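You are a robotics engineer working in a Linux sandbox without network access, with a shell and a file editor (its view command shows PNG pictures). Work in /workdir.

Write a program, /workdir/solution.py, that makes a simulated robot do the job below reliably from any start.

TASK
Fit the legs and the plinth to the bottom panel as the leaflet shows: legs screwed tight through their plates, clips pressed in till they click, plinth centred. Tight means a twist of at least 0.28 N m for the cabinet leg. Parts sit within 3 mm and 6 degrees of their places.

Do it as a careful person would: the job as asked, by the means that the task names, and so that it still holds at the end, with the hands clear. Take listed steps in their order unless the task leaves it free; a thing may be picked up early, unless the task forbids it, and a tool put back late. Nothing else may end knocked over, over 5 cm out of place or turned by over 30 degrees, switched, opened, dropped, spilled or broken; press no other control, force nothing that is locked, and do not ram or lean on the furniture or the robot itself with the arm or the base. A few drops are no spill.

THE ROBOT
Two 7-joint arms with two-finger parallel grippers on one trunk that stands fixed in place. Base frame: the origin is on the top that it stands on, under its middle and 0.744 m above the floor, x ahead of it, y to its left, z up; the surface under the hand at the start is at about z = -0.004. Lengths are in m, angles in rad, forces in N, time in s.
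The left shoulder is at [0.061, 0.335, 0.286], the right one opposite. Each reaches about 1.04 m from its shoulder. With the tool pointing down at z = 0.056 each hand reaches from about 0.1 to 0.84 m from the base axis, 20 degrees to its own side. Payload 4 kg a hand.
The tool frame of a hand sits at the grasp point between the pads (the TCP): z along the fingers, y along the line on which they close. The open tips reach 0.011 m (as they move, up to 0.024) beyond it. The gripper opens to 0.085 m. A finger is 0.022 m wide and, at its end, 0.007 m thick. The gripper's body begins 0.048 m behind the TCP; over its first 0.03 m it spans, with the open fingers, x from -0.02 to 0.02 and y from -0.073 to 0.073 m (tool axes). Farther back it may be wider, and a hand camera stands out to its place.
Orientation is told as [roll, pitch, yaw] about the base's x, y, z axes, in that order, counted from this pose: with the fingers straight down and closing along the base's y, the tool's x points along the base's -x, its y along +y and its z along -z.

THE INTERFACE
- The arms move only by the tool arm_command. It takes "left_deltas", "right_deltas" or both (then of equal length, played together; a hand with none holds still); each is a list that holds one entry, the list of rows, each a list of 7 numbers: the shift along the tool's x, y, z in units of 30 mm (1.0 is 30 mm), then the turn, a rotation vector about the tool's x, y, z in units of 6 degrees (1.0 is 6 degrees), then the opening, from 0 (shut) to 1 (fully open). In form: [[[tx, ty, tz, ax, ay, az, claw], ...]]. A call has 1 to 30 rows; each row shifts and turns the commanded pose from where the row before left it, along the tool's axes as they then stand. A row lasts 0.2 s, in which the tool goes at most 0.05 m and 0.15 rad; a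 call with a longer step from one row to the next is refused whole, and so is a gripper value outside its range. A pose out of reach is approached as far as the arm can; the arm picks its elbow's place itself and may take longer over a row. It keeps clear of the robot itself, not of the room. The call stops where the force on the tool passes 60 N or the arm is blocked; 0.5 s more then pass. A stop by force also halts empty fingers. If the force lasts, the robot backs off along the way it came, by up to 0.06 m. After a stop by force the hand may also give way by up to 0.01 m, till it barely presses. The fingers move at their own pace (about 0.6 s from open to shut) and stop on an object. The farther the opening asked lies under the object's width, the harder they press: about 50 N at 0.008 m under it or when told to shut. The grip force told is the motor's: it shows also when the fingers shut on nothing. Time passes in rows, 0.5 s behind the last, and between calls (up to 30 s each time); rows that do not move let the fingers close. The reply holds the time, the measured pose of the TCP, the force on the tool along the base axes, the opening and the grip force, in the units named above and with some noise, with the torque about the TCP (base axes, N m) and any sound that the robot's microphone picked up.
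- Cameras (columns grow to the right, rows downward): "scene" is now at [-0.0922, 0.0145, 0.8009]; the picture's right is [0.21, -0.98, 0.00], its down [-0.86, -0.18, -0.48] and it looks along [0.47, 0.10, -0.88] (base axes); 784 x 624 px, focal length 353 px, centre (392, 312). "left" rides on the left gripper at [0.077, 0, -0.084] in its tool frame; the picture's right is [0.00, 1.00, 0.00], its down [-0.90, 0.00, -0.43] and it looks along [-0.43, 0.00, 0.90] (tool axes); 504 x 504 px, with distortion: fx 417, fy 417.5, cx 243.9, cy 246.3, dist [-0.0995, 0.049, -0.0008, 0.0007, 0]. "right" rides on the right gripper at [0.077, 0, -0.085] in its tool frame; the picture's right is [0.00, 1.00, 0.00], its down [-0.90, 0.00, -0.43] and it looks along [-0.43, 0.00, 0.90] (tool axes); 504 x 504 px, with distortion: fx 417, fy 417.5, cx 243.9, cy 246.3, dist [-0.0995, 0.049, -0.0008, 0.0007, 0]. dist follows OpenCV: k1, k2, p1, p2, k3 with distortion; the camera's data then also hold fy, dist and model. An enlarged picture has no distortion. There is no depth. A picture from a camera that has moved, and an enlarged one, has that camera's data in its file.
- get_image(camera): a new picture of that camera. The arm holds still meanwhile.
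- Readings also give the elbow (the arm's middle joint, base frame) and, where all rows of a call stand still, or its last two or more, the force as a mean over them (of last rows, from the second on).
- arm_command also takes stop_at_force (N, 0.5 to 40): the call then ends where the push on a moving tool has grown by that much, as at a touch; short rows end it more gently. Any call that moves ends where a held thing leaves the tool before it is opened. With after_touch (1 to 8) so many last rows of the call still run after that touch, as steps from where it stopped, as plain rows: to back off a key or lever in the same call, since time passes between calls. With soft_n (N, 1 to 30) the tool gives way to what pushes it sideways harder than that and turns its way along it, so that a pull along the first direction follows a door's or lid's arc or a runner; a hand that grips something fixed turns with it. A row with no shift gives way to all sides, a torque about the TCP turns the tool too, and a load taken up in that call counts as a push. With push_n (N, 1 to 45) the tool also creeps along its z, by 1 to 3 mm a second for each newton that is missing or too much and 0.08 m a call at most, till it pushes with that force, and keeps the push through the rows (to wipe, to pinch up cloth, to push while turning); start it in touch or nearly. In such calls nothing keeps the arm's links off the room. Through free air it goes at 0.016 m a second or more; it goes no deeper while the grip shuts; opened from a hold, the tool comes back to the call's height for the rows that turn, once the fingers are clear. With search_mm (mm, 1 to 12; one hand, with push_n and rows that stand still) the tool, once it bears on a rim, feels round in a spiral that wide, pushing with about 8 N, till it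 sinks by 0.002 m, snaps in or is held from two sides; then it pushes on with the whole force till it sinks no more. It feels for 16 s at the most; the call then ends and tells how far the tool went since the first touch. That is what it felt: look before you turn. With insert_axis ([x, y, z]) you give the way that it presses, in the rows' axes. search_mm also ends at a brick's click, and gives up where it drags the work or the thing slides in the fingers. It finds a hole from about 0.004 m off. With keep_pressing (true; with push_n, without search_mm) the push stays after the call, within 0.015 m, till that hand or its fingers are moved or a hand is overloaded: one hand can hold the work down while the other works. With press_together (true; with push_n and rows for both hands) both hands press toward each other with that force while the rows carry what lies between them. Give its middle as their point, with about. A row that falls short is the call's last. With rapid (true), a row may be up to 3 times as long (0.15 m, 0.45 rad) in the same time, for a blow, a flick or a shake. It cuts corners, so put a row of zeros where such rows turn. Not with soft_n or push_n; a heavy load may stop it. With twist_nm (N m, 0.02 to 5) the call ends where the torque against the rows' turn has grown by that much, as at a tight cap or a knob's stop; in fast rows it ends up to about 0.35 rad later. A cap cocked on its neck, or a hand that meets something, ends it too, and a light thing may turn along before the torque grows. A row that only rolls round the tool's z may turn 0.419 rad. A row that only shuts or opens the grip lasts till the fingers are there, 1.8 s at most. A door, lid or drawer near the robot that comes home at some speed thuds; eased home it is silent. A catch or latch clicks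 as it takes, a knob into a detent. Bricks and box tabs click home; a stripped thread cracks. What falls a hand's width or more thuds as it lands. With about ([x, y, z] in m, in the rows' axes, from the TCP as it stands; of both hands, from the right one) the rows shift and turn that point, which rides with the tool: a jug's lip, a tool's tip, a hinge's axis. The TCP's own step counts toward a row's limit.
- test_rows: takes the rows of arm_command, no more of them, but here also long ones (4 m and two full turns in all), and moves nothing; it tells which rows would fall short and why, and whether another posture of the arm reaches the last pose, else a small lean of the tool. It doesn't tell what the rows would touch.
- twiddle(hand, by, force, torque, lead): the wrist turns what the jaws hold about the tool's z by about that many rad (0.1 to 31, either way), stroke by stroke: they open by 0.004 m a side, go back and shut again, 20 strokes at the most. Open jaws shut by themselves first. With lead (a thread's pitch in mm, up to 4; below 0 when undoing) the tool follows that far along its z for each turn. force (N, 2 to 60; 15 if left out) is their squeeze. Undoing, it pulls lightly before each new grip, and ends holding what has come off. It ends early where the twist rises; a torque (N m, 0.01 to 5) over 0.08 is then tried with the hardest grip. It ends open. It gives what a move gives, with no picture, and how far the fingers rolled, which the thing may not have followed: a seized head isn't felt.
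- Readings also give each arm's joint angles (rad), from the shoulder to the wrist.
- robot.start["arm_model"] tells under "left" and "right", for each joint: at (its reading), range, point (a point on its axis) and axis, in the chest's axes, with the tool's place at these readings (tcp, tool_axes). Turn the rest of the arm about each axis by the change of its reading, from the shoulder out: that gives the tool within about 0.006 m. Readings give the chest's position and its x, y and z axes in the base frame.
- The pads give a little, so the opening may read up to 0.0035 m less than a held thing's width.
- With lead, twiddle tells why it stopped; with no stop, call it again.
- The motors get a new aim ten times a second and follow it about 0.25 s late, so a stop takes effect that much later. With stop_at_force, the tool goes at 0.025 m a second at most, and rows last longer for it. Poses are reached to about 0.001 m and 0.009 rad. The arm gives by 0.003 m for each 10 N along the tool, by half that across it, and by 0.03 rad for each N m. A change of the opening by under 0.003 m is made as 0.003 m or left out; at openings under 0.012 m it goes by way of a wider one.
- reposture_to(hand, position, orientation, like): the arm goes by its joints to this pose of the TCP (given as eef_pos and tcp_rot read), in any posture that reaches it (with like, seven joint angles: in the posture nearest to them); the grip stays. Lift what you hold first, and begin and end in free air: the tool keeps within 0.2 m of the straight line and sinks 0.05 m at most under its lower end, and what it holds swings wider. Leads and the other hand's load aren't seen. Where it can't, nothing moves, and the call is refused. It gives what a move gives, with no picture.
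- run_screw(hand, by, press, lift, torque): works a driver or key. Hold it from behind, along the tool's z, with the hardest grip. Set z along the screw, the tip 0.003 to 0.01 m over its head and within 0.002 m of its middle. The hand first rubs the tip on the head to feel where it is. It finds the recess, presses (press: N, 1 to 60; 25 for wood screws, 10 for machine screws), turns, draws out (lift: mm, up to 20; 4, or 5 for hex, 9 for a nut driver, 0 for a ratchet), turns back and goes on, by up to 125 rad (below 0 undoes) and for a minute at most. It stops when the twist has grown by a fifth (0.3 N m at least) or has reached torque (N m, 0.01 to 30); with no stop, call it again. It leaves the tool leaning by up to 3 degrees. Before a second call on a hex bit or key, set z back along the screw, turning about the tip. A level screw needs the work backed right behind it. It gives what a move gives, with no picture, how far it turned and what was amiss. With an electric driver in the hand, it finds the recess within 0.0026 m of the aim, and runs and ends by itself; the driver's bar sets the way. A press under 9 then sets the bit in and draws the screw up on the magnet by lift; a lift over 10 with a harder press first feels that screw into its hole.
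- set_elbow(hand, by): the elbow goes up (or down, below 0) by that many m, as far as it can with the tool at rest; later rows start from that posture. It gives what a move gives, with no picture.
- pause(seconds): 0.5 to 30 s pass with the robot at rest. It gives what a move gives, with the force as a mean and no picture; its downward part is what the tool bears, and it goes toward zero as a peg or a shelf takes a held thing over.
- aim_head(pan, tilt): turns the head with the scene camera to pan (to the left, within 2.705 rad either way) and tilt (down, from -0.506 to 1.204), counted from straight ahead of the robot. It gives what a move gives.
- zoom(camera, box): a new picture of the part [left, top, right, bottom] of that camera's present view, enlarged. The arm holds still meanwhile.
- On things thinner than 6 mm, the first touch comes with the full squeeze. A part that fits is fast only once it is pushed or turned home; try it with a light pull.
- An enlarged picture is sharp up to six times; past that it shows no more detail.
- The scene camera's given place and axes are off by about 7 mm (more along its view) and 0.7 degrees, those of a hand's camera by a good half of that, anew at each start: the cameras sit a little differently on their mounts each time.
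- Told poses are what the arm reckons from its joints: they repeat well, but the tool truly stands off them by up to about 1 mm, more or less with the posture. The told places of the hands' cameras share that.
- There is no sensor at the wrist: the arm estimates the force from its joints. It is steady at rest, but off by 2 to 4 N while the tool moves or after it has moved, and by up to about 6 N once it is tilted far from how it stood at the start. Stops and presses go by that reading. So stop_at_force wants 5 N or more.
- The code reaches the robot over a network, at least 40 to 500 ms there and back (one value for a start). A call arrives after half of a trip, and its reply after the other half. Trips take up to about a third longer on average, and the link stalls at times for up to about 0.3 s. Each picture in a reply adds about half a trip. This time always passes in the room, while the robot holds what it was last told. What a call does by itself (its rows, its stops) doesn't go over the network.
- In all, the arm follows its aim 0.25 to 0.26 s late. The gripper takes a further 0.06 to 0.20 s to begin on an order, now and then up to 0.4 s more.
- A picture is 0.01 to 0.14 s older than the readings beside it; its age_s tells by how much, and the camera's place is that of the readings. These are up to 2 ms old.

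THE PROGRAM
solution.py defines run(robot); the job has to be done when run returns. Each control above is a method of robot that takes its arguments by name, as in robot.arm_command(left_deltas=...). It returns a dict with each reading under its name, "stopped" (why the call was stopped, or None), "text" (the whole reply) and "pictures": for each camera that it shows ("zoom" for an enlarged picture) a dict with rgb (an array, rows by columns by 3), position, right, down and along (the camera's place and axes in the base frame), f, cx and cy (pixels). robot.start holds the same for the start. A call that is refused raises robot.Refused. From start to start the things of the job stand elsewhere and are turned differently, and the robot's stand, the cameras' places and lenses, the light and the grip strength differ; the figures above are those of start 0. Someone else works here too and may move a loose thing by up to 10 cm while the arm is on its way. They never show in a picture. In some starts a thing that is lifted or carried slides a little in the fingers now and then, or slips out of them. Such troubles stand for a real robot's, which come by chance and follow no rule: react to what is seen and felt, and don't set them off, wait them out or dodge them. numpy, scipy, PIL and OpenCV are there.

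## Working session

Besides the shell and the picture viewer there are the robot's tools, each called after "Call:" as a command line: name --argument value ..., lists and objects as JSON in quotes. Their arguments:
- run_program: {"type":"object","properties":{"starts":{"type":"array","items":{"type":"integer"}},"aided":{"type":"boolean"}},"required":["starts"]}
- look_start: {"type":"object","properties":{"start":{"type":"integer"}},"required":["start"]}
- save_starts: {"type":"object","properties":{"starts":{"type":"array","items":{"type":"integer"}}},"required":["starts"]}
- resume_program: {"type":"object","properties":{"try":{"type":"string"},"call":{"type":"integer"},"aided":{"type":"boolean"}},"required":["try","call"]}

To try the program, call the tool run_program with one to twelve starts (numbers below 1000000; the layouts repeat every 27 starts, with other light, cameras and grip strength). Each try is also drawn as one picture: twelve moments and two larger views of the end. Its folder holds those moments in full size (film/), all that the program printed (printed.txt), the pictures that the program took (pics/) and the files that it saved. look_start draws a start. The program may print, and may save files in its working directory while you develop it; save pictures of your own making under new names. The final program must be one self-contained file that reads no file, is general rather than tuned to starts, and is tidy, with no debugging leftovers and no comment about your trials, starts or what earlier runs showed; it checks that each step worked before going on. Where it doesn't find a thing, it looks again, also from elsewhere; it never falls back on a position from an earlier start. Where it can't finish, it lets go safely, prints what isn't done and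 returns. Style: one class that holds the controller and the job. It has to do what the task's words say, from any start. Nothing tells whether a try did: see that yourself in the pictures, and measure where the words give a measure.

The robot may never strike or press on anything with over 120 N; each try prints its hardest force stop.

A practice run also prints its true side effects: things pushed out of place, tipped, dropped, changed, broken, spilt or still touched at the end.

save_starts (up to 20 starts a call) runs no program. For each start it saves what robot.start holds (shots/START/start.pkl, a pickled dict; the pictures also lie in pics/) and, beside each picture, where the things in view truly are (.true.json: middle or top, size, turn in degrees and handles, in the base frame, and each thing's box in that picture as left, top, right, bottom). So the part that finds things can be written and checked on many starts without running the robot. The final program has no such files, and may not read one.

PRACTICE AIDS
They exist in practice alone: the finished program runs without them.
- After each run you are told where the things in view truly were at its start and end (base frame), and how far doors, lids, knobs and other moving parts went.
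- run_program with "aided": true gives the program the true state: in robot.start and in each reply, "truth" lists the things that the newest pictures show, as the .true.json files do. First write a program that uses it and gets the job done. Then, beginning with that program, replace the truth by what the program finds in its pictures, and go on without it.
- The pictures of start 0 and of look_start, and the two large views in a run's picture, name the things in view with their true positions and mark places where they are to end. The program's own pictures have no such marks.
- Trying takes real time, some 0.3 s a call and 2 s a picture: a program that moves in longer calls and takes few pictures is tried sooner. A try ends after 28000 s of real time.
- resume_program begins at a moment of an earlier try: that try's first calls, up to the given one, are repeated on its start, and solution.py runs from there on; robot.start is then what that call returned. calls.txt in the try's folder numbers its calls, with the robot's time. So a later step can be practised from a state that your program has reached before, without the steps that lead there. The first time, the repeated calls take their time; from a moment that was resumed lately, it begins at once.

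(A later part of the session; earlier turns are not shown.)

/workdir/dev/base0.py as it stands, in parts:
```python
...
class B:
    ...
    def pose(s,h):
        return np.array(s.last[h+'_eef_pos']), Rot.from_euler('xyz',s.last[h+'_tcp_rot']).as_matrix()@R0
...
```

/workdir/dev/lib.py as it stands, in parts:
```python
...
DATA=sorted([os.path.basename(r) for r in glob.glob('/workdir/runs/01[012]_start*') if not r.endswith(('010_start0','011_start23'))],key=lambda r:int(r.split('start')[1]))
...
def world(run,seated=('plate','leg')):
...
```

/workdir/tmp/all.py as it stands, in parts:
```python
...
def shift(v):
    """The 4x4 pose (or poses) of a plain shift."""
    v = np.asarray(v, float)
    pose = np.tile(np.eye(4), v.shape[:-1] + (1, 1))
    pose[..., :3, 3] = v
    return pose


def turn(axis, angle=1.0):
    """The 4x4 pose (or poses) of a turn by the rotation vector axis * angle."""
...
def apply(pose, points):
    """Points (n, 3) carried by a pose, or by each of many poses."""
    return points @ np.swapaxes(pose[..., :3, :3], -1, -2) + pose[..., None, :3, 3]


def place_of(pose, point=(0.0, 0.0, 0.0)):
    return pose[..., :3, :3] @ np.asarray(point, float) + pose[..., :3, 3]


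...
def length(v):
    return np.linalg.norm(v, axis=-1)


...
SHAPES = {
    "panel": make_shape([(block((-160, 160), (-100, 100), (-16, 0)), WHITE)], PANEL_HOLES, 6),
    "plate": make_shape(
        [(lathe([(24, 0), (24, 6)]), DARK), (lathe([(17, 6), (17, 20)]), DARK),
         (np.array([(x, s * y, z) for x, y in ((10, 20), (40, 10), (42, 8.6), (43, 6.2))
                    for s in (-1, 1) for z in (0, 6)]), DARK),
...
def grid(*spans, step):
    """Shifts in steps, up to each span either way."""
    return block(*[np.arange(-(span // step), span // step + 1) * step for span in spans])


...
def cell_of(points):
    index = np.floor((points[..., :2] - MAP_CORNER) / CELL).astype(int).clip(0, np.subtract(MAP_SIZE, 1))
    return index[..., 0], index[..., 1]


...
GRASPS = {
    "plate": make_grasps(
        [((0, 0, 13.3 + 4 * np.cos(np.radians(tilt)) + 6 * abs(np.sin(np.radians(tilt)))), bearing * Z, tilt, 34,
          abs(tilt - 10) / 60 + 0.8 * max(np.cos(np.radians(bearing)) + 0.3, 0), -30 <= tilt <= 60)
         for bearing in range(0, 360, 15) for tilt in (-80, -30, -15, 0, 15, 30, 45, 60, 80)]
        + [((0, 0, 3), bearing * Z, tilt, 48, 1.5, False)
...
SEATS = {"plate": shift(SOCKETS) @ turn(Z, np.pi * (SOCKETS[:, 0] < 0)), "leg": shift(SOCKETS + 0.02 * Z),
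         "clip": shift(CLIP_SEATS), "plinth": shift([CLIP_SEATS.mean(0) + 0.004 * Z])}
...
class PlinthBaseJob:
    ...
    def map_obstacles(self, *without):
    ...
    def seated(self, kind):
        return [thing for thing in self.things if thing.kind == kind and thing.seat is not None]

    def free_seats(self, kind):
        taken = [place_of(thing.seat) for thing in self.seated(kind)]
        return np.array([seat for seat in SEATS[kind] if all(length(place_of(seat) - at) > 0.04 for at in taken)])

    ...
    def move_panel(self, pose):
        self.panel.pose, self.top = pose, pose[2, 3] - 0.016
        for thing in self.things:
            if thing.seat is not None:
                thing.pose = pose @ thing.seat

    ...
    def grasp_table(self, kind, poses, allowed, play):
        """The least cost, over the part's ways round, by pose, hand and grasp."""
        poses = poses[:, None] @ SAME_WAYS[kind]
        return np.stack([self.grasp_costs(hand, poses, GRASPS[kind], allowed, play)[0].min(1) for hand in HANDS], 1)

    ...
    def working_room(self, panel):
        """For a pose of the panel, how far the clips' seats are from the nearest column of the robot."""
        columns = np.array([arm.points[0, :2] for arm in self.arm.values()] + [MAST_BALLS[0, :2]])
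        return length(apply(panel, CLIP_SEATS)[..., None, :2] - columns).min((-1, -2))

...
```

```bash
cd /workdir && cat src/g_grasps.py src/e_arm.py && cat dev/lib.py && cat dev/t29.py && cat dev/t13.py && cat ev.sh
```

```text
# ---------------------------------------------------------------- grasps and seats

def make_grasps(rows):
    """Grasps from rows of: the point gripped (mm), the jaws' turn, the tilt about them, width, cost, fit for fitting."""
    points, jaws, tilt, width, cost, final = map(np.array, zip(*rows))
    back = (0.009 - finger_reach(width * 1e-3))[:, None] * Z
    poses = shift(points * 1e-3) @ turn(np.radians(jaws)) @ turn(Y, np.radians(tilt)) @ FINGERS_DOWN @ shift(back)
    return SimpleNamespace(pose=poses, width=width * 1e-3, cost=cost, final=final)


# A positive tilt leans the hand so that its camera is on top.
GRASPS = {
    "plate": make_grasps(
        [((0, 0, 13.3 + 4 * np.cos(np.radians(tilt)) + 6 * abs(np.sin(np.radians(tilt)))), bearing * Z, tilt, 34,
          abs(tilt - 10) / 60 + 0.8 * max(np.cos(np.radians(bearing)) + 0.3, 0), -30 <= tilt <= 60)
         for bearing in range(0, 360, 15) for tilt in (-80, -30, -15, 0, 15, 30, 45, 60, 80)]
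        + [((0, 0, 3), bearing * Z, tilt, 48, 1.5, False)
           for bearing in (-40, 0, 40, 140, 180, 220) for tilt in range(90, 271, 30)]),
    "leg": make_grasps(
        [((0, 0, 57), 0 * Z, tilt, 41.4, abs(tilt + 35) / 100, -50 <= tilt <= -10) for tilt in range(-130, 131, 10)]
        + [((0, 0, 22), 0 * Z, tilt, 30, 1.5, False) for tilt in (-120, -90, -60, 60, 90, 120, 140)]
        + [((0, 0, -14), 0 * Z, tilt, 7.8, 2.5, False) for tilt in (-120, -90, 90, 120, 140)]
        + [((0, -14.5, 32), 90 * X, 0, 64, 3, False), ((0, 14.5, 32), -90 * X, 0, 64, 3, False)]),
    "clip": make_grasps(
        [(place_of(turn(Z, np.radians(bearing)) @ turn(Y, np.radians(tilt)), out * Z) + 12 * Z, bearing * Z, tilt, width,
          out / 10 + 0.5 * (tilt < 0), -45 <= tilt <= 65)
         for bearing, width in ((90, 34), (0, 19)) for tilt in range(-180, 180, 10) for out in (3, 6.5, 10)]
        + [(place_of(turn(X, np.radians(roll)) @ turn(Y, np.radians(tilt)), 3 * Z) + 8.5 * Z, roll * X, tilt, 31, 2, False)
           for roll in (-90, 90) for tilt in range(-90, 90, 15)]),
    "plinth": make_grasps(
        [((x, 0, 60), 0 * Z, tilt, 10, abs(x) / 60 + abs(tilt) / 40, True)
         for x in (-60, -30, 0, 30, 60) for tilt in (-30, -15, 0, 15, 30, 45)]
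        + [((x, -5.5, 38), 90 * X, tilt, 76, 1 + abs(x) / 60, False) for x in (-30, 0, 30) for tilt in (0, 20)]),
}
TWISTS = make_grasps([((0, 0, 52), 0 * Z, tilt, 41.4, abs(tilt) / 12, True) for tilt in (0, -10, 10, -20, 20, 30)])
PRESSES = make_grasps([((0, 0, 34.5 + abs(tilt) / 6), bearing * Z, tilt, 0, abs(bearing - 90) / 60 + abs(tilt) / 8, True)
                       for bearing in (45, 70, 90, 110, 135) for tilt in (0, -8, 8, -16, 16, 24)])
# How a part may be approached: the play beside each finger, the hand's turn out of line, and the added cost.
APPROACHES = ([(0.007, 0 * X, 0), (0.0025, 0 * X, 1)]
              + [(0.005, vector, 6) for vector in grid(0.26, 0, 0.26, step=0.25) if vector.any()])
SAME_WAYS = {"plate": turn(Z, [0]), "leg": turn(Z, np.arange(24) * np.pi / 12),
             "clip": turn(Z, [0, np.pi]), "plinth": turn(Z, [0, np.pi])}
SEATS = {"plate": shift(SOCKETS) @ turn(Z, np.pi * (SOCKETS[:, 0] < 0)), "leg": shift(SOCKETS + 0.02 * Z),
         "clip": shift(CLIP_SEATS), "plinth": shift([CLIP_SEATS.mean(0) + 0.004 * Z])}
# How far a part goes into its seat, and how far it still stands out before it is made fast.
DEPTH = {"plate": 0.008, "leg": 0.032, "clip": 0.007, "plinth": 0.02}
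PROUD = {"plate": 0.0, "leg": 0.004, "clip": 0.001, "plinth": 0.0}
# The offsets from its seat at which a part is tried, one after the other.
AROUND = shift(lathe([(0.0015, 0), (0.003, 0)], sides=6))
MISSES = {"plate": [*turn(Z, [0, 0, 0.05, -0.05]), *AROUND[:6]], "leg": [*turn(Z, [0, 0]), *AROUND],
          "clip": [*turn(Z, [0, 0]), *AROUND], "plinth": shift(np.outer([0, 1, -1, 2, -2, 3, -3, 4, -4], 0.0007 * Y))}


def lifted(tools, height):
    """The tool poses, raised along the way up between the jaws."""
    jaws = tools[..., :3, 1]
    return shift(height * unit(Z - jaws * jaws[..., 2:])) @ tools


def askew(grasps, vector):
    """The grasps, turned about the middle between the pads; a light part comes round as the fingers shut."""
    pads = shift(np.outer(finger_reach(grasps.width) - 0.009, Z))
    return SimpleNamespace(**{**vars(grasps), "pose": grasps.pose @ pads @ turn(vector) @ inverse(pads)})


def rolled_level(pose):
    """A leg's pose, turned about its own axis till its y is level."""
    return pose @ turn(Z, np.arctan2(pose[2, 1], pose[2, 0]))


def gripping_balls(width, play):
    """The hand's balls, with the fingers both open by the play and shut on that width."""
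    return np.vstack([hand_balls(min(width + 2 * play, FULL_OPENING)), hand_balls(width)[FINGER_TIPS]])


def passing_costs(kind, tool, width):
    """While one hand holds a part (tool: its pose on the part), the cost of the other's grasps, each way round."""
    grasps = GRASPS[kind]
    takers = SAME_WAYS[kind][:, None] @ grasps.pose
    facing, gap = takers[..., :3, 2] @ tool[:3, 2], np.zeros(takers.shape[:2])
    giver = carried_balls(gripping_balls(width, 0.007), tool)
    for width in np.unique(grasps.width):
        some = (facing < 0.35) & (grasps.width == width)
        if some.any():
            gap[some] = ball_gap(carried_balls(gripping_balls(width, 0.007), takers[some]), giver)
    return np.where(gap > 0.003, 250 * (0.007 - gap).clip(0), np.inf) + 0.5 * np.abs(facing + 0.2) + 4.5


@functools.cache
def passing_table(kind):
    """The cost of a hand-over from each grasp to each other."""
    return np.array([passing_costs(kind, *grasp).min(0) for grasp in zip(GRASPS[kind].pose, GRASPS[kind].width)])


# ---------------------------------------------------------------- the arms

FULL_OPENING = 0.085
FINGER_TIPS = [0, 2, 24, 26]


def other_hand(hand):
    return HANDS[hand == "left"]


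def make_arm(model, chest):
    """The arm's joint axes and tool pose with all joints at zero, where it stands straight up."""
    pose, points, axes = chest, [], []
    for at, point, axis in zip(model["at"], np.array(model["point"]), unit(np.array(model["axis"]))):
        points.append(place_of(pose, point))
        axes.append(pose[:3, :3] @ axis)
        pose = pose @ shift(point) @ turn(axis, -at) @ shift(-point)
    tool = shift(model["tcp"])
    tool[:3, :3] = Rotation.from_matrix(np.transpose(model["tool_axes"])).as_matrix()
    low, high = np.transpose(model["range"])
    return SimpleNamespace(points=np.array(points), axes=np.array(axes), tool=pose @ tool, low=low, high=high,
                           sense=np.sign(np.sum(axes, 1)))


def forward(arm, angles):
    """For postures (n, 7): the joints' places (n, 7, 3) and the tool's poses (n, 4, 4)."""
    pose, places = np.tile(np.eye(4), (len(angles), 1, 1)), []
    for point, axis, angle in zip(arm.points, arm.axes, np.transpose(angles)):
        places.append(place_of(pose, point))
        pose = pose @ (shift(point) @ turn(axis, angle) @ shift(-point))
    return np.stack(places, 1), pose @ arm.tool


def solve_posture(arm, poses, swing):
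    """Postures for tool poses (n, 4, 4), the elbow swung aside from its top by swing; and their room to the limits."""
    shoulder, elbow, wrist = arm.points[[1, 3, 5], 2]
    upper, fore = elbow - shoulder, wrist - elbow
    span = place_of(poses, (0, 0, wrist - arm.tool[2, 3])) - [*arm.points[0, :2], shoulder]
    far, way = length(span), unit(span)
    bend = np.arccos(((far ** 2 - upper ** 2 - fore ** 2) / (2 * upper * fore)).clip(-1, 1))
    rise = np.arctan2(fore * np.sin(bend), upper + fore * np.cos(bend))[:, None]
    top = unit(Z - way * way[:, 2:])
    swing = np.broadcast_to(swing, far.shape)[:, None]
    up = np.cos(rise) * way + np.sin(rise) * (np.cos(swing) * top + np.sin(swing) * np.cross(way, top))
    out = span - upper * up
    lean = np.where(((out - up * (out * up).sum(1, keepdims=True))[:, :2] * up[:, :2]).sum(1) >= 0, 1, -1)
    q1, q2 = heading(up * lean[:, None]), lean * np.arccos(up[:, 2].clip(-1, 1))
    frame = (turn(Z, q1) @ turn(Y, q2))[:, :3, :3]
    q3 = heading(np.einsum("nji,nj->ni", frame, out))
    frame = frame @ (turn(Z, q3) @ turn(Y, bend))[:, :3, :3]
    rest = np.swapaxes(frame, 1, 2) @ poses[:, :3, :3] @ arm.tool[:3, :3].T
    flip = np.where(np.abs(heading(rest[:, :, 2])) < 2.0, 1, -1)
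    q5, q6 = heading(rest[:, :, 2] * flip[:, None]), flip * np.arccos(rest[:, 2, 2].clip(-1, 1))
    q7 = np.arctan2(flip * rest[:, 2, 1], -flip * rest[:, 2, 0])
    angles = np.stack([q1, q2, q3, bend, q5, q6, q7], 1) * arm.sense
    return angles, np.minimum(np.minimum(angles - arm.low, arm.high - angles).min(1), bend - 0.2)


def hand_balls(opening):
    """Balls (x, y, z, radius) in the tool's frame that fill the fingers, the gripper, its cameras and the wrist."""
    y, z = opening * 500, finger_reach(opening) * 1e3
    half = [(x, y + 3.3, z - back, 4) for x, back in ((-6, 4), (0, 4), (6, 4), (-7.3, 9), (7.3, 9), (-7.3, 15),
                                                      (7.3, 15), (-7.3, 23), (7.3, 23), (-7.3, 32), (7.3, 32))]
    half += [(0, y + 7, z - 19, 7.5), (0, y + 8, z - 29, 9)]
    half += [(x, y + 11, z - 46, 13) for x in (-7, 7)] + [(x, y / 2 + 12, z / 2 - 57, 14) for x in (-7, 7)]
    half += [(0, y + 20, z - 53, 11), (0, 0.6 * y + 40, z / 2 - 57, 12), (0, 0.3 * y + 53, -76, 16), (0, 42, -88, 20)]
    half += [(0, 20, -75, 26), (81, 10, -92, 27), (58, 25, -168, 28)]
    middle = [(0, 0, -105, 39), (0, 0, -135, 42), (45, 0, -120, 25), (0, 0, -170, 48), (0, 0, -215, 48),
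              (0, 0, -260, 52), (0, 0, -310, 62)]
    return np.vstack([half, np.multiply(half, [1, -1, 1, 1]), middle]) * 1e-3


def carried_balls(balls, poses):
    centres = apply(poses, balls[:, :3])
    return np.concatenate([centres, np.broadcast_to(balls[:, 3:], centres.shape[:-1] + (1,))], -1)


def link_balls(places):
    """Balls (n, m, 4) that fill the upper arm and the forearm."""
    balls = []
    for a, b, parts in ((1, 3, ((0.2, 62), (0.4, 52), (0.6, 52), (0.8, 62), (1, 75))),
                        (3, 5, ((0.2, 62), (0.4, 52), (0.6, 48), (0.8, 52)))):
        for share, radius in parts:
            balls.append(np.c_[places[:, a] + share * (places[:, b] - places[:, a]), np.full(len(places), radius * 1e-3)])
    return np.stack(balls, 1)


def column_balls(arm, above=0.0):
    """Balls that fill the column on which the arm stands, and so much room above it."""
    x, y, top = *arm.points[0, :2], arm.points[1, 2]
    return np.array([(x, y, z, 0.052) for z in np.arange(0, top - 0.05, 0.03)]
                    + [(x, y, top + z, 0.072) for z in np.arange(0, above + 0.01, 0.05)])


MAST_BALLS = np.vstack([np.linspace((-0.015, 0, 0.12, 0.035), (-0.19, 0, 0.75, 0.06), 20),
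                        [(0, 0, 0.015, 0.055), (0.035, 0, 0.07, 0.04), (-0.04, 0, 0.08, 0.05), (-0.1, 0, 0.8, 0.15)]])
# The room round the fingers that the robot itself keeps free of its columns.
GUARD_BALLS = np.array([(0, y, -0.03, 0.047) for y in (-0.035, 0.035)])


def ball_gap(balls, others):
    """The least gap between each set of balls (n, m, 4) and the other balls (k, 4)."""
    flat = balls.reshape(-1, 4)
    square = (flat[:, :3] ** 2).sum(1)[:, None] - 2 * flat[:, :3] @ others[:, :3].T + (others[:, :3] ** 2).sum(1)
    return ((np.sqrt(square.clip(0)) - others[:, 3]).min(1) - flat[:, 3]).reshape(balls.shape[:2]).min(1)
import glob,json,pickle,sys,time,os
open('/workdir/tmp/all.py','w').write(''.join(open(_f).read() for _f in sorted(glob.glob('/workdir/src/*.py'))))
exec(compile(open('/workdir/tmp/all.py').read(),'/workdir/tmp/all.py','exec'))
np.set_printoptions(precision=4,suppress=True,linewidth=170)
def load(path,corr=np.eye(4)):
    d=json.load(open(path.replace('.png','.json'))); d['rgb']=cv2.imread(path)[...,::-1].copy()
    if 'dist' in d:
        K=np.array([[d['f'],0,d['cx']-.5],[0,d['fy'],d['cy']-.5],[0,0,1]]); K2=K.copy(); K2[1,1]=d['f']
        d['rgb']=cv2.undistort(d['rgb'],K,np.array(d['dist']),None,K2)
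    return make_view(d,corr)
def draw(view,items,k=1):
    im=cv2.resize(np.ascontiguousarray(view.rgb[...,::-1]),None,fx=k,fy=k,interpolation=cv2.INTER_CUBIC)
    for shape,pose in items:
        idx,px,n,o=drawn_edges(shape,pose,view)
        for p,oo in zip(px,o): cv2.circle(im,tuple(int(v) for v in np.round(((p+.5)*k-.5)*16)),14,(0,255,0) if oo else (255,255,0),-1,cv2.LINE_AA,4)
    return im
def sheet(ims,cols,out='/workdir/tmp/a.png',size=None):
    if size: ims=[cv2.resize(i,None,fx=size/max(i.shape[:2]),fy=size/max(i.shape[:2]),interpolation=cv2.INTER_AREA) for i in ims]
    H=max(i.shape[0] for i in ims); W=max(i.shape[1] for i in ims)
    ims=[cv2.copyMakeBorder(i,0,H-i.shape[0],0,W-i.shape[1],0) for i in ims]
    while len(ims)%cols: ims.append(np.zeros_like(ims[0]))
    cv2.imwrite(out,np.vstack([np.hstack(ims[k:k+cols]) for k in range(0,len(ims),cols)]))
def show(T): return 'p=%s r=%s'%(np.round(place_of(T)*1e3,2),np.round(np.degrees(turn_of(T)),2))
M0=shift([0.0767,-0.0005,-0.0833]); M0[:3,:3]=np.c_[[0,1,0],unit(np.array([-0.9025,0,-0.4307])),unit(np.array([-0.4307,0,0.9025]))]
def records(run):
    run=run if run.startswith('/') else '/workdir/runs/'+run
    f=open(run+'/views.pkl','rb'); out=[]
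    while True:
        try: d=pickle.load(f)
        except (EOFError,pickle.UnpicklingError): return out
        d['run']=run; out.append(d)
def unpack(d):
    v=load(d['run']+'/'+d['file'])
    for a,b in d.items(): setattr(v,a,b)
    v.blind=cv2.imdecode(d['blind'],0); return v
def offline(d):
    "a job object in the state of a recorded view"
    s=int(d['run'].split('start')[-1])%27
    j=PlinthBaseJob(SimpleNamespace(start=pickle.load(open(f'/workdir/shots/{s}/start.pkl','rb'))))
    j.state.update(d['state']); j.bench=d['bench']; j.top=d['top']; j.mount=d['mount']; j.told_mount=d['told']
    j.things=[SimpleNamespace(**p) for p in d['parts']]; j.held={h:(SimpleNamespace(**x) if x else None) for h,x in d['held'].items()}
    return j
KIND={'bottom panel':'panel','leg plate':'plate','cabinet leg':'leg','plinth clip':'clip','plinth board':'plinth'}
def centre_of(kind): c=SHAPES[kind].corners; return (c.min(0)+c.max(0))/2
def upright_truth(t): k=KIND[t['name']]; return shift(t['centre'])@turn(Z,np.radians(t['yaw']))@shift(-centre_of(k))
DATA=sorted([os.path.basename(r) for r in glob.glob('/workdir/runs/01[012]_start*') if not r.endswith(('010_start0','011_start23'))],key=lambda r:int(r.split('start')[1]))
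def scans_of(run):
    R=records(run)[9:]; S=[[unpack(d) for d in R[i:i+3]] for i in range(0,len(R)-2,3)]
    return [s for s in S if s[0].pose[2,3]>0.36],[s for s in S if s[0].pose[2,3]<=0.36],R[0]['bench'],all_truth(run)
def map_image(H,bench,u,truth=(),k=330):
    g=np.moveaxis(np.mgrid[0:int(0.8*k),0:int(1.5*k)],0,-1)/k
    P=(bench.back-g[...,:1])*bench.way+(u+0.75-g[...,1:])*bench.along
    im=cv2.applyColorMap((np.sqrt(H[cell_of(P)].clip(0)/0.28)*255).astype(np.uint8),cv2.COLORMAP_TURBO)
    for t in truth:
        c=np.array(t['centre'])
        if KIND.get(t['name']) in('plate','leg','clip'): cv2.circle(im,(int((u+0.75-c@bench.along)*k),int((bench.back-c@bench.way)*k)),3,(255,255,255),1)
    return im
def all_truth(run):
    tr=pickle.load(open('/workdir/runs/'+run+'/truth.pkl','rb')) if os.path.exists('/workdir/runs/'+run+'/truth.pkl') else []
    for f in glob.glob('/workdir/shots/%d/pics/*.true.json'%(int(run.split('start')[1])%27)): tr+=json.load(open(f))['things']
    return list({(t['name'],tuple(t['centre'])):t for t in tr if 'centre' in t}.values())
def world(run,seated=('plate','leg')):
    "an offline job with the recorded stock, the given kinds already in their seats"
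    import copy
    if '_W' not in globals(): globals()['_W']=pickle.load(open('/workdir/tmp/worlds.pkl','rb'))
    j=offline(records(run)[9]); j.things,j.heights,j.top=copy.deepcopy(_W[run]); j.panel=j.things[0]
    j.top=[x for x in all_truth(run) if x['name']=='bottom panel'][0]['foot_top_z'][0]; j.panel.pose[2,3]=j.top+0.016
    for kind in RESTING:
        for p in sorted(j.loose(kind),key=lambda p:-p.merit)[len(SEATS[kind]):]: j.forget(p)
    for p in j.things:
        if p.kind in RESTING:
            if p.kind=='leg': p.pose=rolled_level(p.pose)
            sunk=j.top-apply(p.pose,SHAPES[p.kind].corners)[:,2].min(); p.pose=shift(sunk*(sunk>-0.006)*Z)@p.pose
    for kind in seated:
        for p,s in zip(j.loose(kind),SEATS[kind]): p.seat=s; p.fast=True
    j.move_panel(j.panel.pose); return j
def top_view(j,k=400,label=''):
    H=j.heights.copy()
    for p in j.things: stamp(H,SHAPES[p.kind],shift(-j.top*Z)@p.pose)
    b=j.bench; u=place_of(j.panel.pose)@b.along
    im=map_image(H,b,u,(),k); at=lambda c:(int((u+0.75-c@b.along)*k),int((b.back-c@b.way)*k))
    for a in j.arm.values(): cv2.circle(im,at(a.points[0]),int(0.05*k),(255,255,255),-1)
    cv2.circle(im,at(0*X),int(0.05*k),(128,128,128),-1)
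    for c in apply(j.panel.pose,CLIP_SEATS): cv2.circle(im,at(c),4,(0,0,255),-1)
    for p in j.loose('clip'): cv2.arrowedLine(im,at(middle(p)),at(middle(p)+0.06*p.pose[:3,2]),(0,0,255),2,tipLength=0.3)
    cv2.putText(im,label,(4,20),0,0.7,(255,255,255),2); return im
def why_not(j,hand,tool,width,play):
    near=length(place_of(tool,-0.31*Z)-j.arm[hand].points[1])
    if tool[2,2]>-0.3 or abs(tool[2,1])>0.53: return ' '
    balls=np.vstack([hand_balls(width+2*play),hand_balls(width)[FINGER_TIPS]]); balls[:,3]+=0.004*(balls[:,3]>0.01)
    B=carried_balls(balls,tool[None])
    if field_gap(j.field,B-[0,0,j.top,0]).min()<0: return 't'
    if ball_gap(B,MAST_BALLS)[0]<0: return 'm'
    if j.room_gap(B)[0]<0: return '_' if (B[0,:,2]-B[0,:,3]).min()<j.top+0.001 else 'w'
    if j.hand_gap(balls,tool[None])[0]<0: return 'c'
    if near>0.73: return 'f'
    if near<0.23: return 'n'
    path=np.stack([lifted(tool,HOVER),tool])[None]
    c=j.best_posture(hand,path)[1][0]
    if c<np.inf: return str(min(int(c),9))
    a,room=solve_posture(j.arm[hand],np.repeat(path[0],5,0),np.tile(SWINGS,2)); room=room.reshape(2,5).min(0)
    if room.max()<0.03: return 'j'
    return 'a'
def ck(run,n=None):
    "an offline job at a checkpoint (the last one at or before call n)"
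    ns=sorted(int(f.split('_')[-1][:-4]) for f in glob.glob('/workdir/runs/%s/ck_*.pkl'%run)); n=max(k for k in ns if n is None or k<=n)
    j=PlinthBaseJob.__new__(PlinthBaseJob); vars(j).update(pickle.load(open('/workdir/runs/%s/ck_%d.pkl'%(run,n),'rb')))
    j.heights=cv2.imdecode(j.heights,-1).astype(np.float32)*1e-4; j.map_obstacles(); j.n=n; return j
exec(open('dev/lib.py').read()); log=lambda *a:None
run=[r for r in DATA if r.endswith('start5')][0]
k=world(run,['plate']); k.panel.home=k.panel.pose; m=k.plan_panel_shift(); print(show(inverse(k.panel.pose)@m@k.panel.pose))
j=world(run); j.move_panel(m@j.panel.pose); G=GRASPS['clip']; cv2.imwrite('tmp/a.png',top_view(j,600))
def rep():
    j.map_obstacles(); c=j.grasp_table('clip',j.panel.pose@j.free_seats('clip'),G.final,0.003)
    for k in range(len(c)):
        for h in range(2): print('   seat',k,HANDS[h],sorted({(int(G.width[g]*1e3),int((g%108)//3*10-180),int(g%3)) for g in np.flatnonzero(c[k,h]<9)}))
rep()
for p in j.loose('clip'):
    j.map_obstacles(p); c=j.grasp_table('clip',p.pose[None],True,0.0025)[0]; print(show(p.pose),[(HANDS[h],np.isfinite(c[h]).sum()) for h in range(2)]); a=j.look_ahead(p); print(np.round(place_of(a.stages[::12]),2),a.laid.reshape(4,-1).min(1))
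j.map_obstacles()
for k,seat in enumerate(j.panel.pose@SEATS['clip']):
  for hand in HANDS:
    for w in (0,108):
        print(k,hand,G.width[w],' | '.join(''.join(why_not(j,hand,seat@s@G.pose[w+(t+180)//10*3+2],G.width[w],0.003) for t in range(-60,71,10)) for s in SAME_WAYS['clip']))
print(np.round(place_of(j.panel.pose@SEATS['clip']),3),j.arm['left'].points[0],j.arm['right'].points[0])
# offline planning of given kinds: t13.py kinds layouts...
exec(open('dev/lib.py').read())
LINE=[]
log=lambda *a:LINE.append(' '.join(map(str,a)))
kinds=sys.argv[1].split(','); K=list(SEATS)
for run in DATA:
    if (len(sys.argv)>2 and run.split('start')[1] not in sys.argv[2:]): continue
    j=world(run,K[:K.index(kinds[0])]); line=run[9:]; t=time.time(); j.see_held=lambda h:None
    j.panel.home=j.panel.pose; j.panel.tries=0
    if j.working_room(j.panel.pose)<CRAMPED:
        k=world(run,['plate']); k.panel.home=k.panel.pose; m=k.plan_panel_shift()
        if m is not None: line+=' SHIFT %.3f>%.3f c%.1f'%(j.working_room(j.panel.pose),j.working_room(m@j.panel.pose),k.plan_touch(k.seated('plate'),GRASPS['plate'],0.005,m).cost); j.move_panel(m@j.panel.pose)
    def setq(h,q): j.state[h+'_joint angles']=list(q)
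    def put(pl,tag):
        global line; p=j.held[pl.hand]; j.held[pl.hand]=None; p.pose=pl.goal; j.things.append(p); setq(pl.hand,pl.over); line+='%s%.1f'%(tag,pl.cost)
        if tag=='=': p.seat=inverse(j.panel.pose)@pl.goal; line+='/%.0f'%np.degrees(np.arccos(-(pl.goal@pl.grasp)[2,2]))
    def ho(pl):
        global line; g=other_hand(pl.hand); p=j.held[g]; j.held={g:None,pl.hand:p}; p.pose=inverse(pl.settled); p.final=pl.final; j.state[pl.hand+'_opening']=pl.width; setq(g,pl.offer); setq(pl.hand,pl.over); line+='H%.1f'%pl.cost
    j.insert=lambda pl:put(pl,'='); j.set_down=lambda pl:put(pl,'_'); j.hand_over=ho
    for kind in kinds:
        line+=' |'
        parts=sorted(j.loose(kind),key=lambda p:-p.merit)[:len(SEATS[kind])]; fails=0
        while parts and fails<len(parts):
            p=parts.pop(0); line+=' '
            for k in range(8):
                if p.seat is not None: break
                if any(j.held.values()):
                    try: j.deliver('left' if j.held['left'] else 'right'); continue
                    except RuntimeError as e: line+=str(e); j.held=dict.fromkeys(HANDS); break
                try: pl=j.plan_pick(p)
                except RuntimeError: line+='NONE%s'%np.round(middle(p)[:2],2); parts.append(p); fails+=1; break
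                line+='%s%s'%(pl.hand[0],LINE[-1].split()[3]+LINE[-1].split()[6]); fails=0; j.forget(p); j.held[pl.hand]=p; p.pose=inverse(pl.settled); p.final=pl.final; p.share=1; j.state[pl.hand+'_opening']=pl.width; setq(pl.hand,pl.over)
        for p,s in zip(parts,j.free_seats(kind)): p.seat=s
        j.move_panel(j.panel.pose)
        for p in j.seated(kind):
            try:
                if kind=='leg': s,h=j.plan_tightening(p); line+=' T%s/%s%.1f/%.0f'%(LINE[-1].split()[1],s.hand[0],s.arc,np.degrees(turn_of(s.grasp@FINGERS_DOWN)[1]))
                if kind=='clip': s=j.plan_touch([p],PRESSES,0); line+=' P%.1f'%s.cost
            except RuntimeError: line+=' NOFAST'
    print(line,round(time.time()-t),flush=True)
#!/bin/bash
# one line per step of a run
grep -h "^CHECKPOINT\|^pick plan\|^deliver\|^FAIL advance\|^FAIL recover\|^> set_down\|^> hand_over\|^> insert\|^> tighten\|^> press\|^> centre\|^> search\|^> review\|^> inspect\|^seen\|^off\|^twist\|^EVAL\|^> nudge\|^> shift" $(ls -d /workdir/runs/$1 | head -1)/trace.txt | sed -E "s/^> inspect \('([a-z]*)', array\(\[ *([-0-9.]*) *, *([-0-9.]*).*/@\2,\3/; s/^seen [a-z]* p=\([^)]*\) r=\([^)]*\) ([0-9.]*) ([-0-9.]*).*/\1\/\2/; s/^pick plan (.)[a-z]* ([0-9.]*) of ([0-9.]*).*/pick \1 \2\/\3/; s/^deliver ([0-9inf]*)[.0-9]* ([0-9inf]*)[.0-9]* ([0-9None]*).*/[\1 \2 \3]/; s/^off p=\(([^)]*)\).*/(\1)/; s/^twist ([0-9.]* [a-z]* [0-9.]*).*/\1/; s/^> ([a-z_]*).*/\1/; s/^FAIL [a-z]* /!! /; s/^CHECKPOINT ([0-9]*) (.*)/#\1 \2/" | cut -c1-60 | paste -sd' ' | sed 's/ #/\n/g'
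```

```bash
cd /workdir && export OMP_NUM_THREADS=1 && time python3 dev/t29.py
```

```text
p=[-0. 40.  0.] r=[-0.    0.    8.59]
   seat 0 left []
   seat 0 right []
   seat 1 left []
   seat 1 right [(19, -10, 0), (19, -10, 1), (19, -10, 2), (19, 10, 0), (19, 10, 1), (19, 10, 2)]
p=[449.65 705.22   0.79] r=[82.07 45.71 44.55] [('left', np.int64(59)), ('right', np.int64(0))]
[[ 0.3  -0.17  0.  ]
 [ 0.12 -0.13  0.  ]
 [ 0.6   0.37  0.  ]
 [ 0.08  0.17  0.  ]] [10.6655 10.6655 10.6655 11.4472]
p=[275.31 614.34   0.42] r=[62.33 77.33 79.24] [('left', np.int64(7)), ('right', np.int64(0))]
[[ 0.3  -0.17  0.  ]
 [ 0.12 -0.13  0.  ]
 [ 0.6   0.37  0.  ]
 [ 0.08  0.17  0.  ]] [10.6655 10.6655 10.6655 11.4472]
0 left 0.034 ttcccccttttttt | ttttttnccccccc
0 left 0.019 tttttnnccccttt | ttttccnntttttt
0 right 0.034 ttcccccttttttt | ttttttaccccccc
0 right 0.019 tttttfaccccttt | ttttccaftttttt
1 left 0.034 ttcccccttttttt | ttttttnccccccc
1 left 0.019 ttttccnntttttt | tttttnnccccttt
1 right 0.034 ttcccccttttttt | ttttttaccccccc
1 right 0.019 ttttcca0tttttt | ttttt1accccttt
[[0.186 0.366 0.007]
 [0.175 0.266 0.007]] [0.06   0.3299 0.1575] [ 0.06   -0.3301  0.1575]
real	0m3.294s
user	0m3.110s
sys	0m0.184s
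```

View /workdir/tmp/a.png

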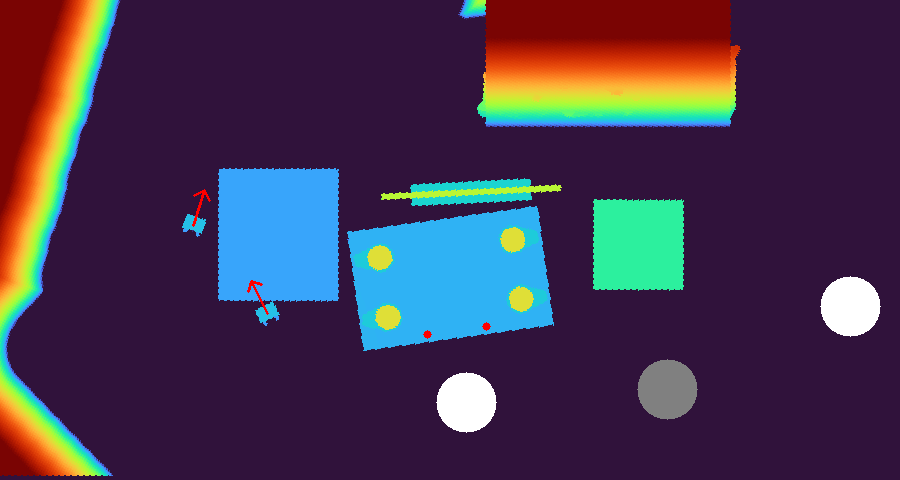

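```bash
cd /workdir && export OMP_NUM_THREADS=1 && cat > dev/t30.py <<'EOF'
exec(open('dev/lib.py').read()); log=lambda *a:None
run=[r for r in DATA if r.endswith('start'+sys.argv[1])][0]
self=world(run,['plate']); self.panel.home=self.panel.pose
now, shape = self.panel.pose, SHAPES["panel"]
steps = grid(0.0451, 0.0451, 0.0851, step=0.005)
ways = np.array([now @ shift(share * steps * [1, 1, 0]) @ turn(Z, 5 * share * steps[:, 2]) for share in (0, 0.5, 1)])
self.map_obstacles(self.panel, *self.seated("plate"))
gaps = self.field[..., 0][cell_of(apply(ways, shape.edge[shape.edge[:, 2] < -0.015][::2]))]
free = (gaps >= gaps[0].clip(0, 12)).all((0, 2)) & (length(place_of(ways[2] - self.panel.home)) < 0.0451)
room=self.working_room(ways[2]); idx=[i for i in np.argsort(-room) if free[i]][:45]
j=world(run); G=GRASPS['clip']
for i in idx:
    j.move_panel(ways[2,i]); j.map_obstacles(); c=j.grasp_table('clip',j.panel.pose@j.free_seats('clip'),G.final,0.003)
    print(np.round(steps[i]*[1e3,1e3,5*57.3]),'%.3f'%room[i],c.min(2).round(1).tolist(),np.round(place_of(j.panel.pose@SEATS['clip'])[:,:2],3).tolist())
EOF
time python3 dev/t30.py 5
```

```text
[ 0. 45.  6.] 0.132 [[inf, inf], [inf, 1.1]] [[0.194, 0.369], [0.178, 0.27]]
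[ 0. 40.  9.] 0.131 [[inf, inf], [inf, 1.0]] [[0.186, 0.366], [0.175, 0.266]]
[ 0. 45.  4.] 0.131 [[inf, inf], [inf, 1.2]] [[0.195, 0.37], [0.177, 0.272]]
[ 5. 40.  7.] 0.130 [[inf, inf], [inf, 1.0]] [[0.186, 0.363], [0.173, 0.264]]
[-5. 40.  9.] 0.130 [[inf, inf], [inf, 1.1]] [[0.187, 0.371], [0.176, 0.271]]
[10. 40.  6.] 0.130 [[inf, inf], [inf, 1.0]] [[0.186, 0.36], [0.171, 0.261]]
[15. 40.  4.] 0.130 [[inf, inf], [inf, 1.0]] [[0.187, 0.357], [0.168, 0.259]]
[ 0. 40.  7.] 0.129 [[inf, inf], [inf, 1.1]] [[0.187, 0.368], [0.174, 0.269]]
[20. 40.  3.] 0.129 [[inf, inf], [inf, 1.1]] [[0.187, 0.354], [0.166, 0.256]]
[ 0. 45.  3.] 0.129 [[inf, 2.5], [inf, 2.6]] [[0.197, 0.372], [0.176, 0.275]]
[ 5. 40.  6.] 0.129 [[inf, inf], [inf, 1.1]] [[0.188, 0.365], [0.172, 0.266]]
[-5. 40.  7.] 0.128 [[inf, inf], [inf, 1.4]] [[0.189, 0.373], [0.175, 0.274]]
[ 5. 40.  9.] 0.128 [[inf, inf], [inf, 1.0]] [[0.184, 0.361], [0.174, 0.262]]
[10. 40.  4.] 0.128 [[inf, inf], [inf, 1.2]] [[0.188, 0.362], [0.17, 0.264]]
[10. 40.  7.] 0.128 [[inf, inf], [inf, 0.9]] [[0.185, 0.358], [0.171, 0.259]]
[15. 40.  3.] 0.128 [[inf, inf], [inf, 1.2]] [[0.188, 0.359], [0.168, 0.261]]
[15. 40.  6.] 0.128 [[inf, inf], [inf, 0.9]] [[0.185, 0.355], [0.169, 0.257]]
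[ 0. 40.  6.] 0.127 [[inf, inf], [inf, 1.9]] [[0.189, 0.37], [0.173, 0.271]]
[20. 40.  4.] 0.127 [[inf, inf], [inf, 0.9]] [[0.185, 0.352], [0.167, 0.254]]
[20. 40.  1.] 0.127 [[inf, inf], [inf, 1.4]] [[0.189, 0.356], [0.166, 0.259]]
[ 0. 45.  1.] 0.127 [[inf, 2.3], [inf, inf]] [[0.199, 0.374], [0.175, 0.277]]
[ 5. 40.  4.] 0.127 [[inf, inf], [inf, 2.2]] [[0.189, 0.367], [0.171, 0.269]]
[ 0. 35.  9.] 0.126 [[inf, inf], [inf, 1.1]] [[0.181, 0.367], [0.17, 0.268]]
[-5. 40.  6.] 0.126 [[inf, inf], [inf, inf]] [[0.19, 0.375], [0.174, 0.276]]
[10. 40.  3.] 0.126 [[inf, inf], [inf, 2.5]] [[0.19, 0.364], [0.169, 0.266]]
[10. 40.  9.] 0.126 [[inf, inf], [inf, 0.9]] [[0.183, 0.356], [0.172, 0.257]]
[ 5. 35.  7.] 0.126 [[inf, inf], [inf, 1.4]] [[0.181, 0.364], [0.168, 0.265]]
[15. 40.  1.] 0.126 [[inf, inf], [inf, inf]] [[0.19, 0.361], [0.167, 0.264]]
[15. 40.  7.] 0.126 [[inf, inf], [inf, 0.8]] [[0.183, 0.353], [0.17, 0.254]]
[ 0. 40.  4.] 0.126 [[inf, inf], [inf, inf]] [[0.19, 0.372], [0.172, 0.273]]
[ 0. 45.  0.] 0.125 [[inf, 2.3], [inf, inf]] [[0.2, 0.376], [0.175, 0.279]]
[20. 40.  6.] 0.125 [[inf, inf], [inf, 0.8]] [[0.184, 0.35], [0.168, 0.252]]
[20. 40.  0.] 0.125 [[inf, inf], [inf, inf]] [[0.19, 0.358], [0.165, 0.261]]
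[10. 35.  6.] 0.125 [[inf, inf], [inf, 1.7]] [[0.181, 0.361], [0.166, 0.263]]
[ 5. 40.  3.] 0.125 [[inf, inf], [inf, inf]] [[0.191, 0.369], [0.17, 0.271]]
[15. 35.  4.] 0.125 [[inf, inf], [inf, 1.9]] [[0.182, 0.359], [0.164, 0.26]]
[-5. 40.  4.] 0.125 [[inf, inf], [inf, inf]] [[0.192, 0.377], [0.173, 0.278]]
[ 0. 35.  7.] 0.125 [[inf, inf], [inf, inf]] [[0.182, 0.369], [0.169, 0.27]]
[ 0. 35. 10.] 0.125 [[inf, inf], [inf, 1.0]] [[0.179, 0.365], [0.171, 0.265]]
[20. 35.  3.] 0.124 [[inf, inf], [inf, 2.0]] [[0.182, 0.356], [0.161, 0.258]]
[10. 40.  1.] 0.124 [[inf, inf], [inf, inf]] [[0.191, 0.366], [0.168, 0.269]]
[25. 35.  1.] 0.124 [[inf, inf], [inf, 2.2]] [[0.183, 0.353], [0.159, 0.255]]
[-10.  40.   4.] 0.124 [[inf, inf], [inf, inf]] [[0.193, 0.381], [0.175, 0.283]]
[ 5. 35.  9.] 0.124 [[inf, inf], [inf, 1.0]] [[0.18, 0.362], [0.169, 0.263]]
[ 0. 45. -1.] 0.124 [[inf, inf], [inf, inf]] [[0.202, 0.378], [0.174, 0.282]]
real	0m4.221s
user	0m4.027s
sys	0m0.192s
```

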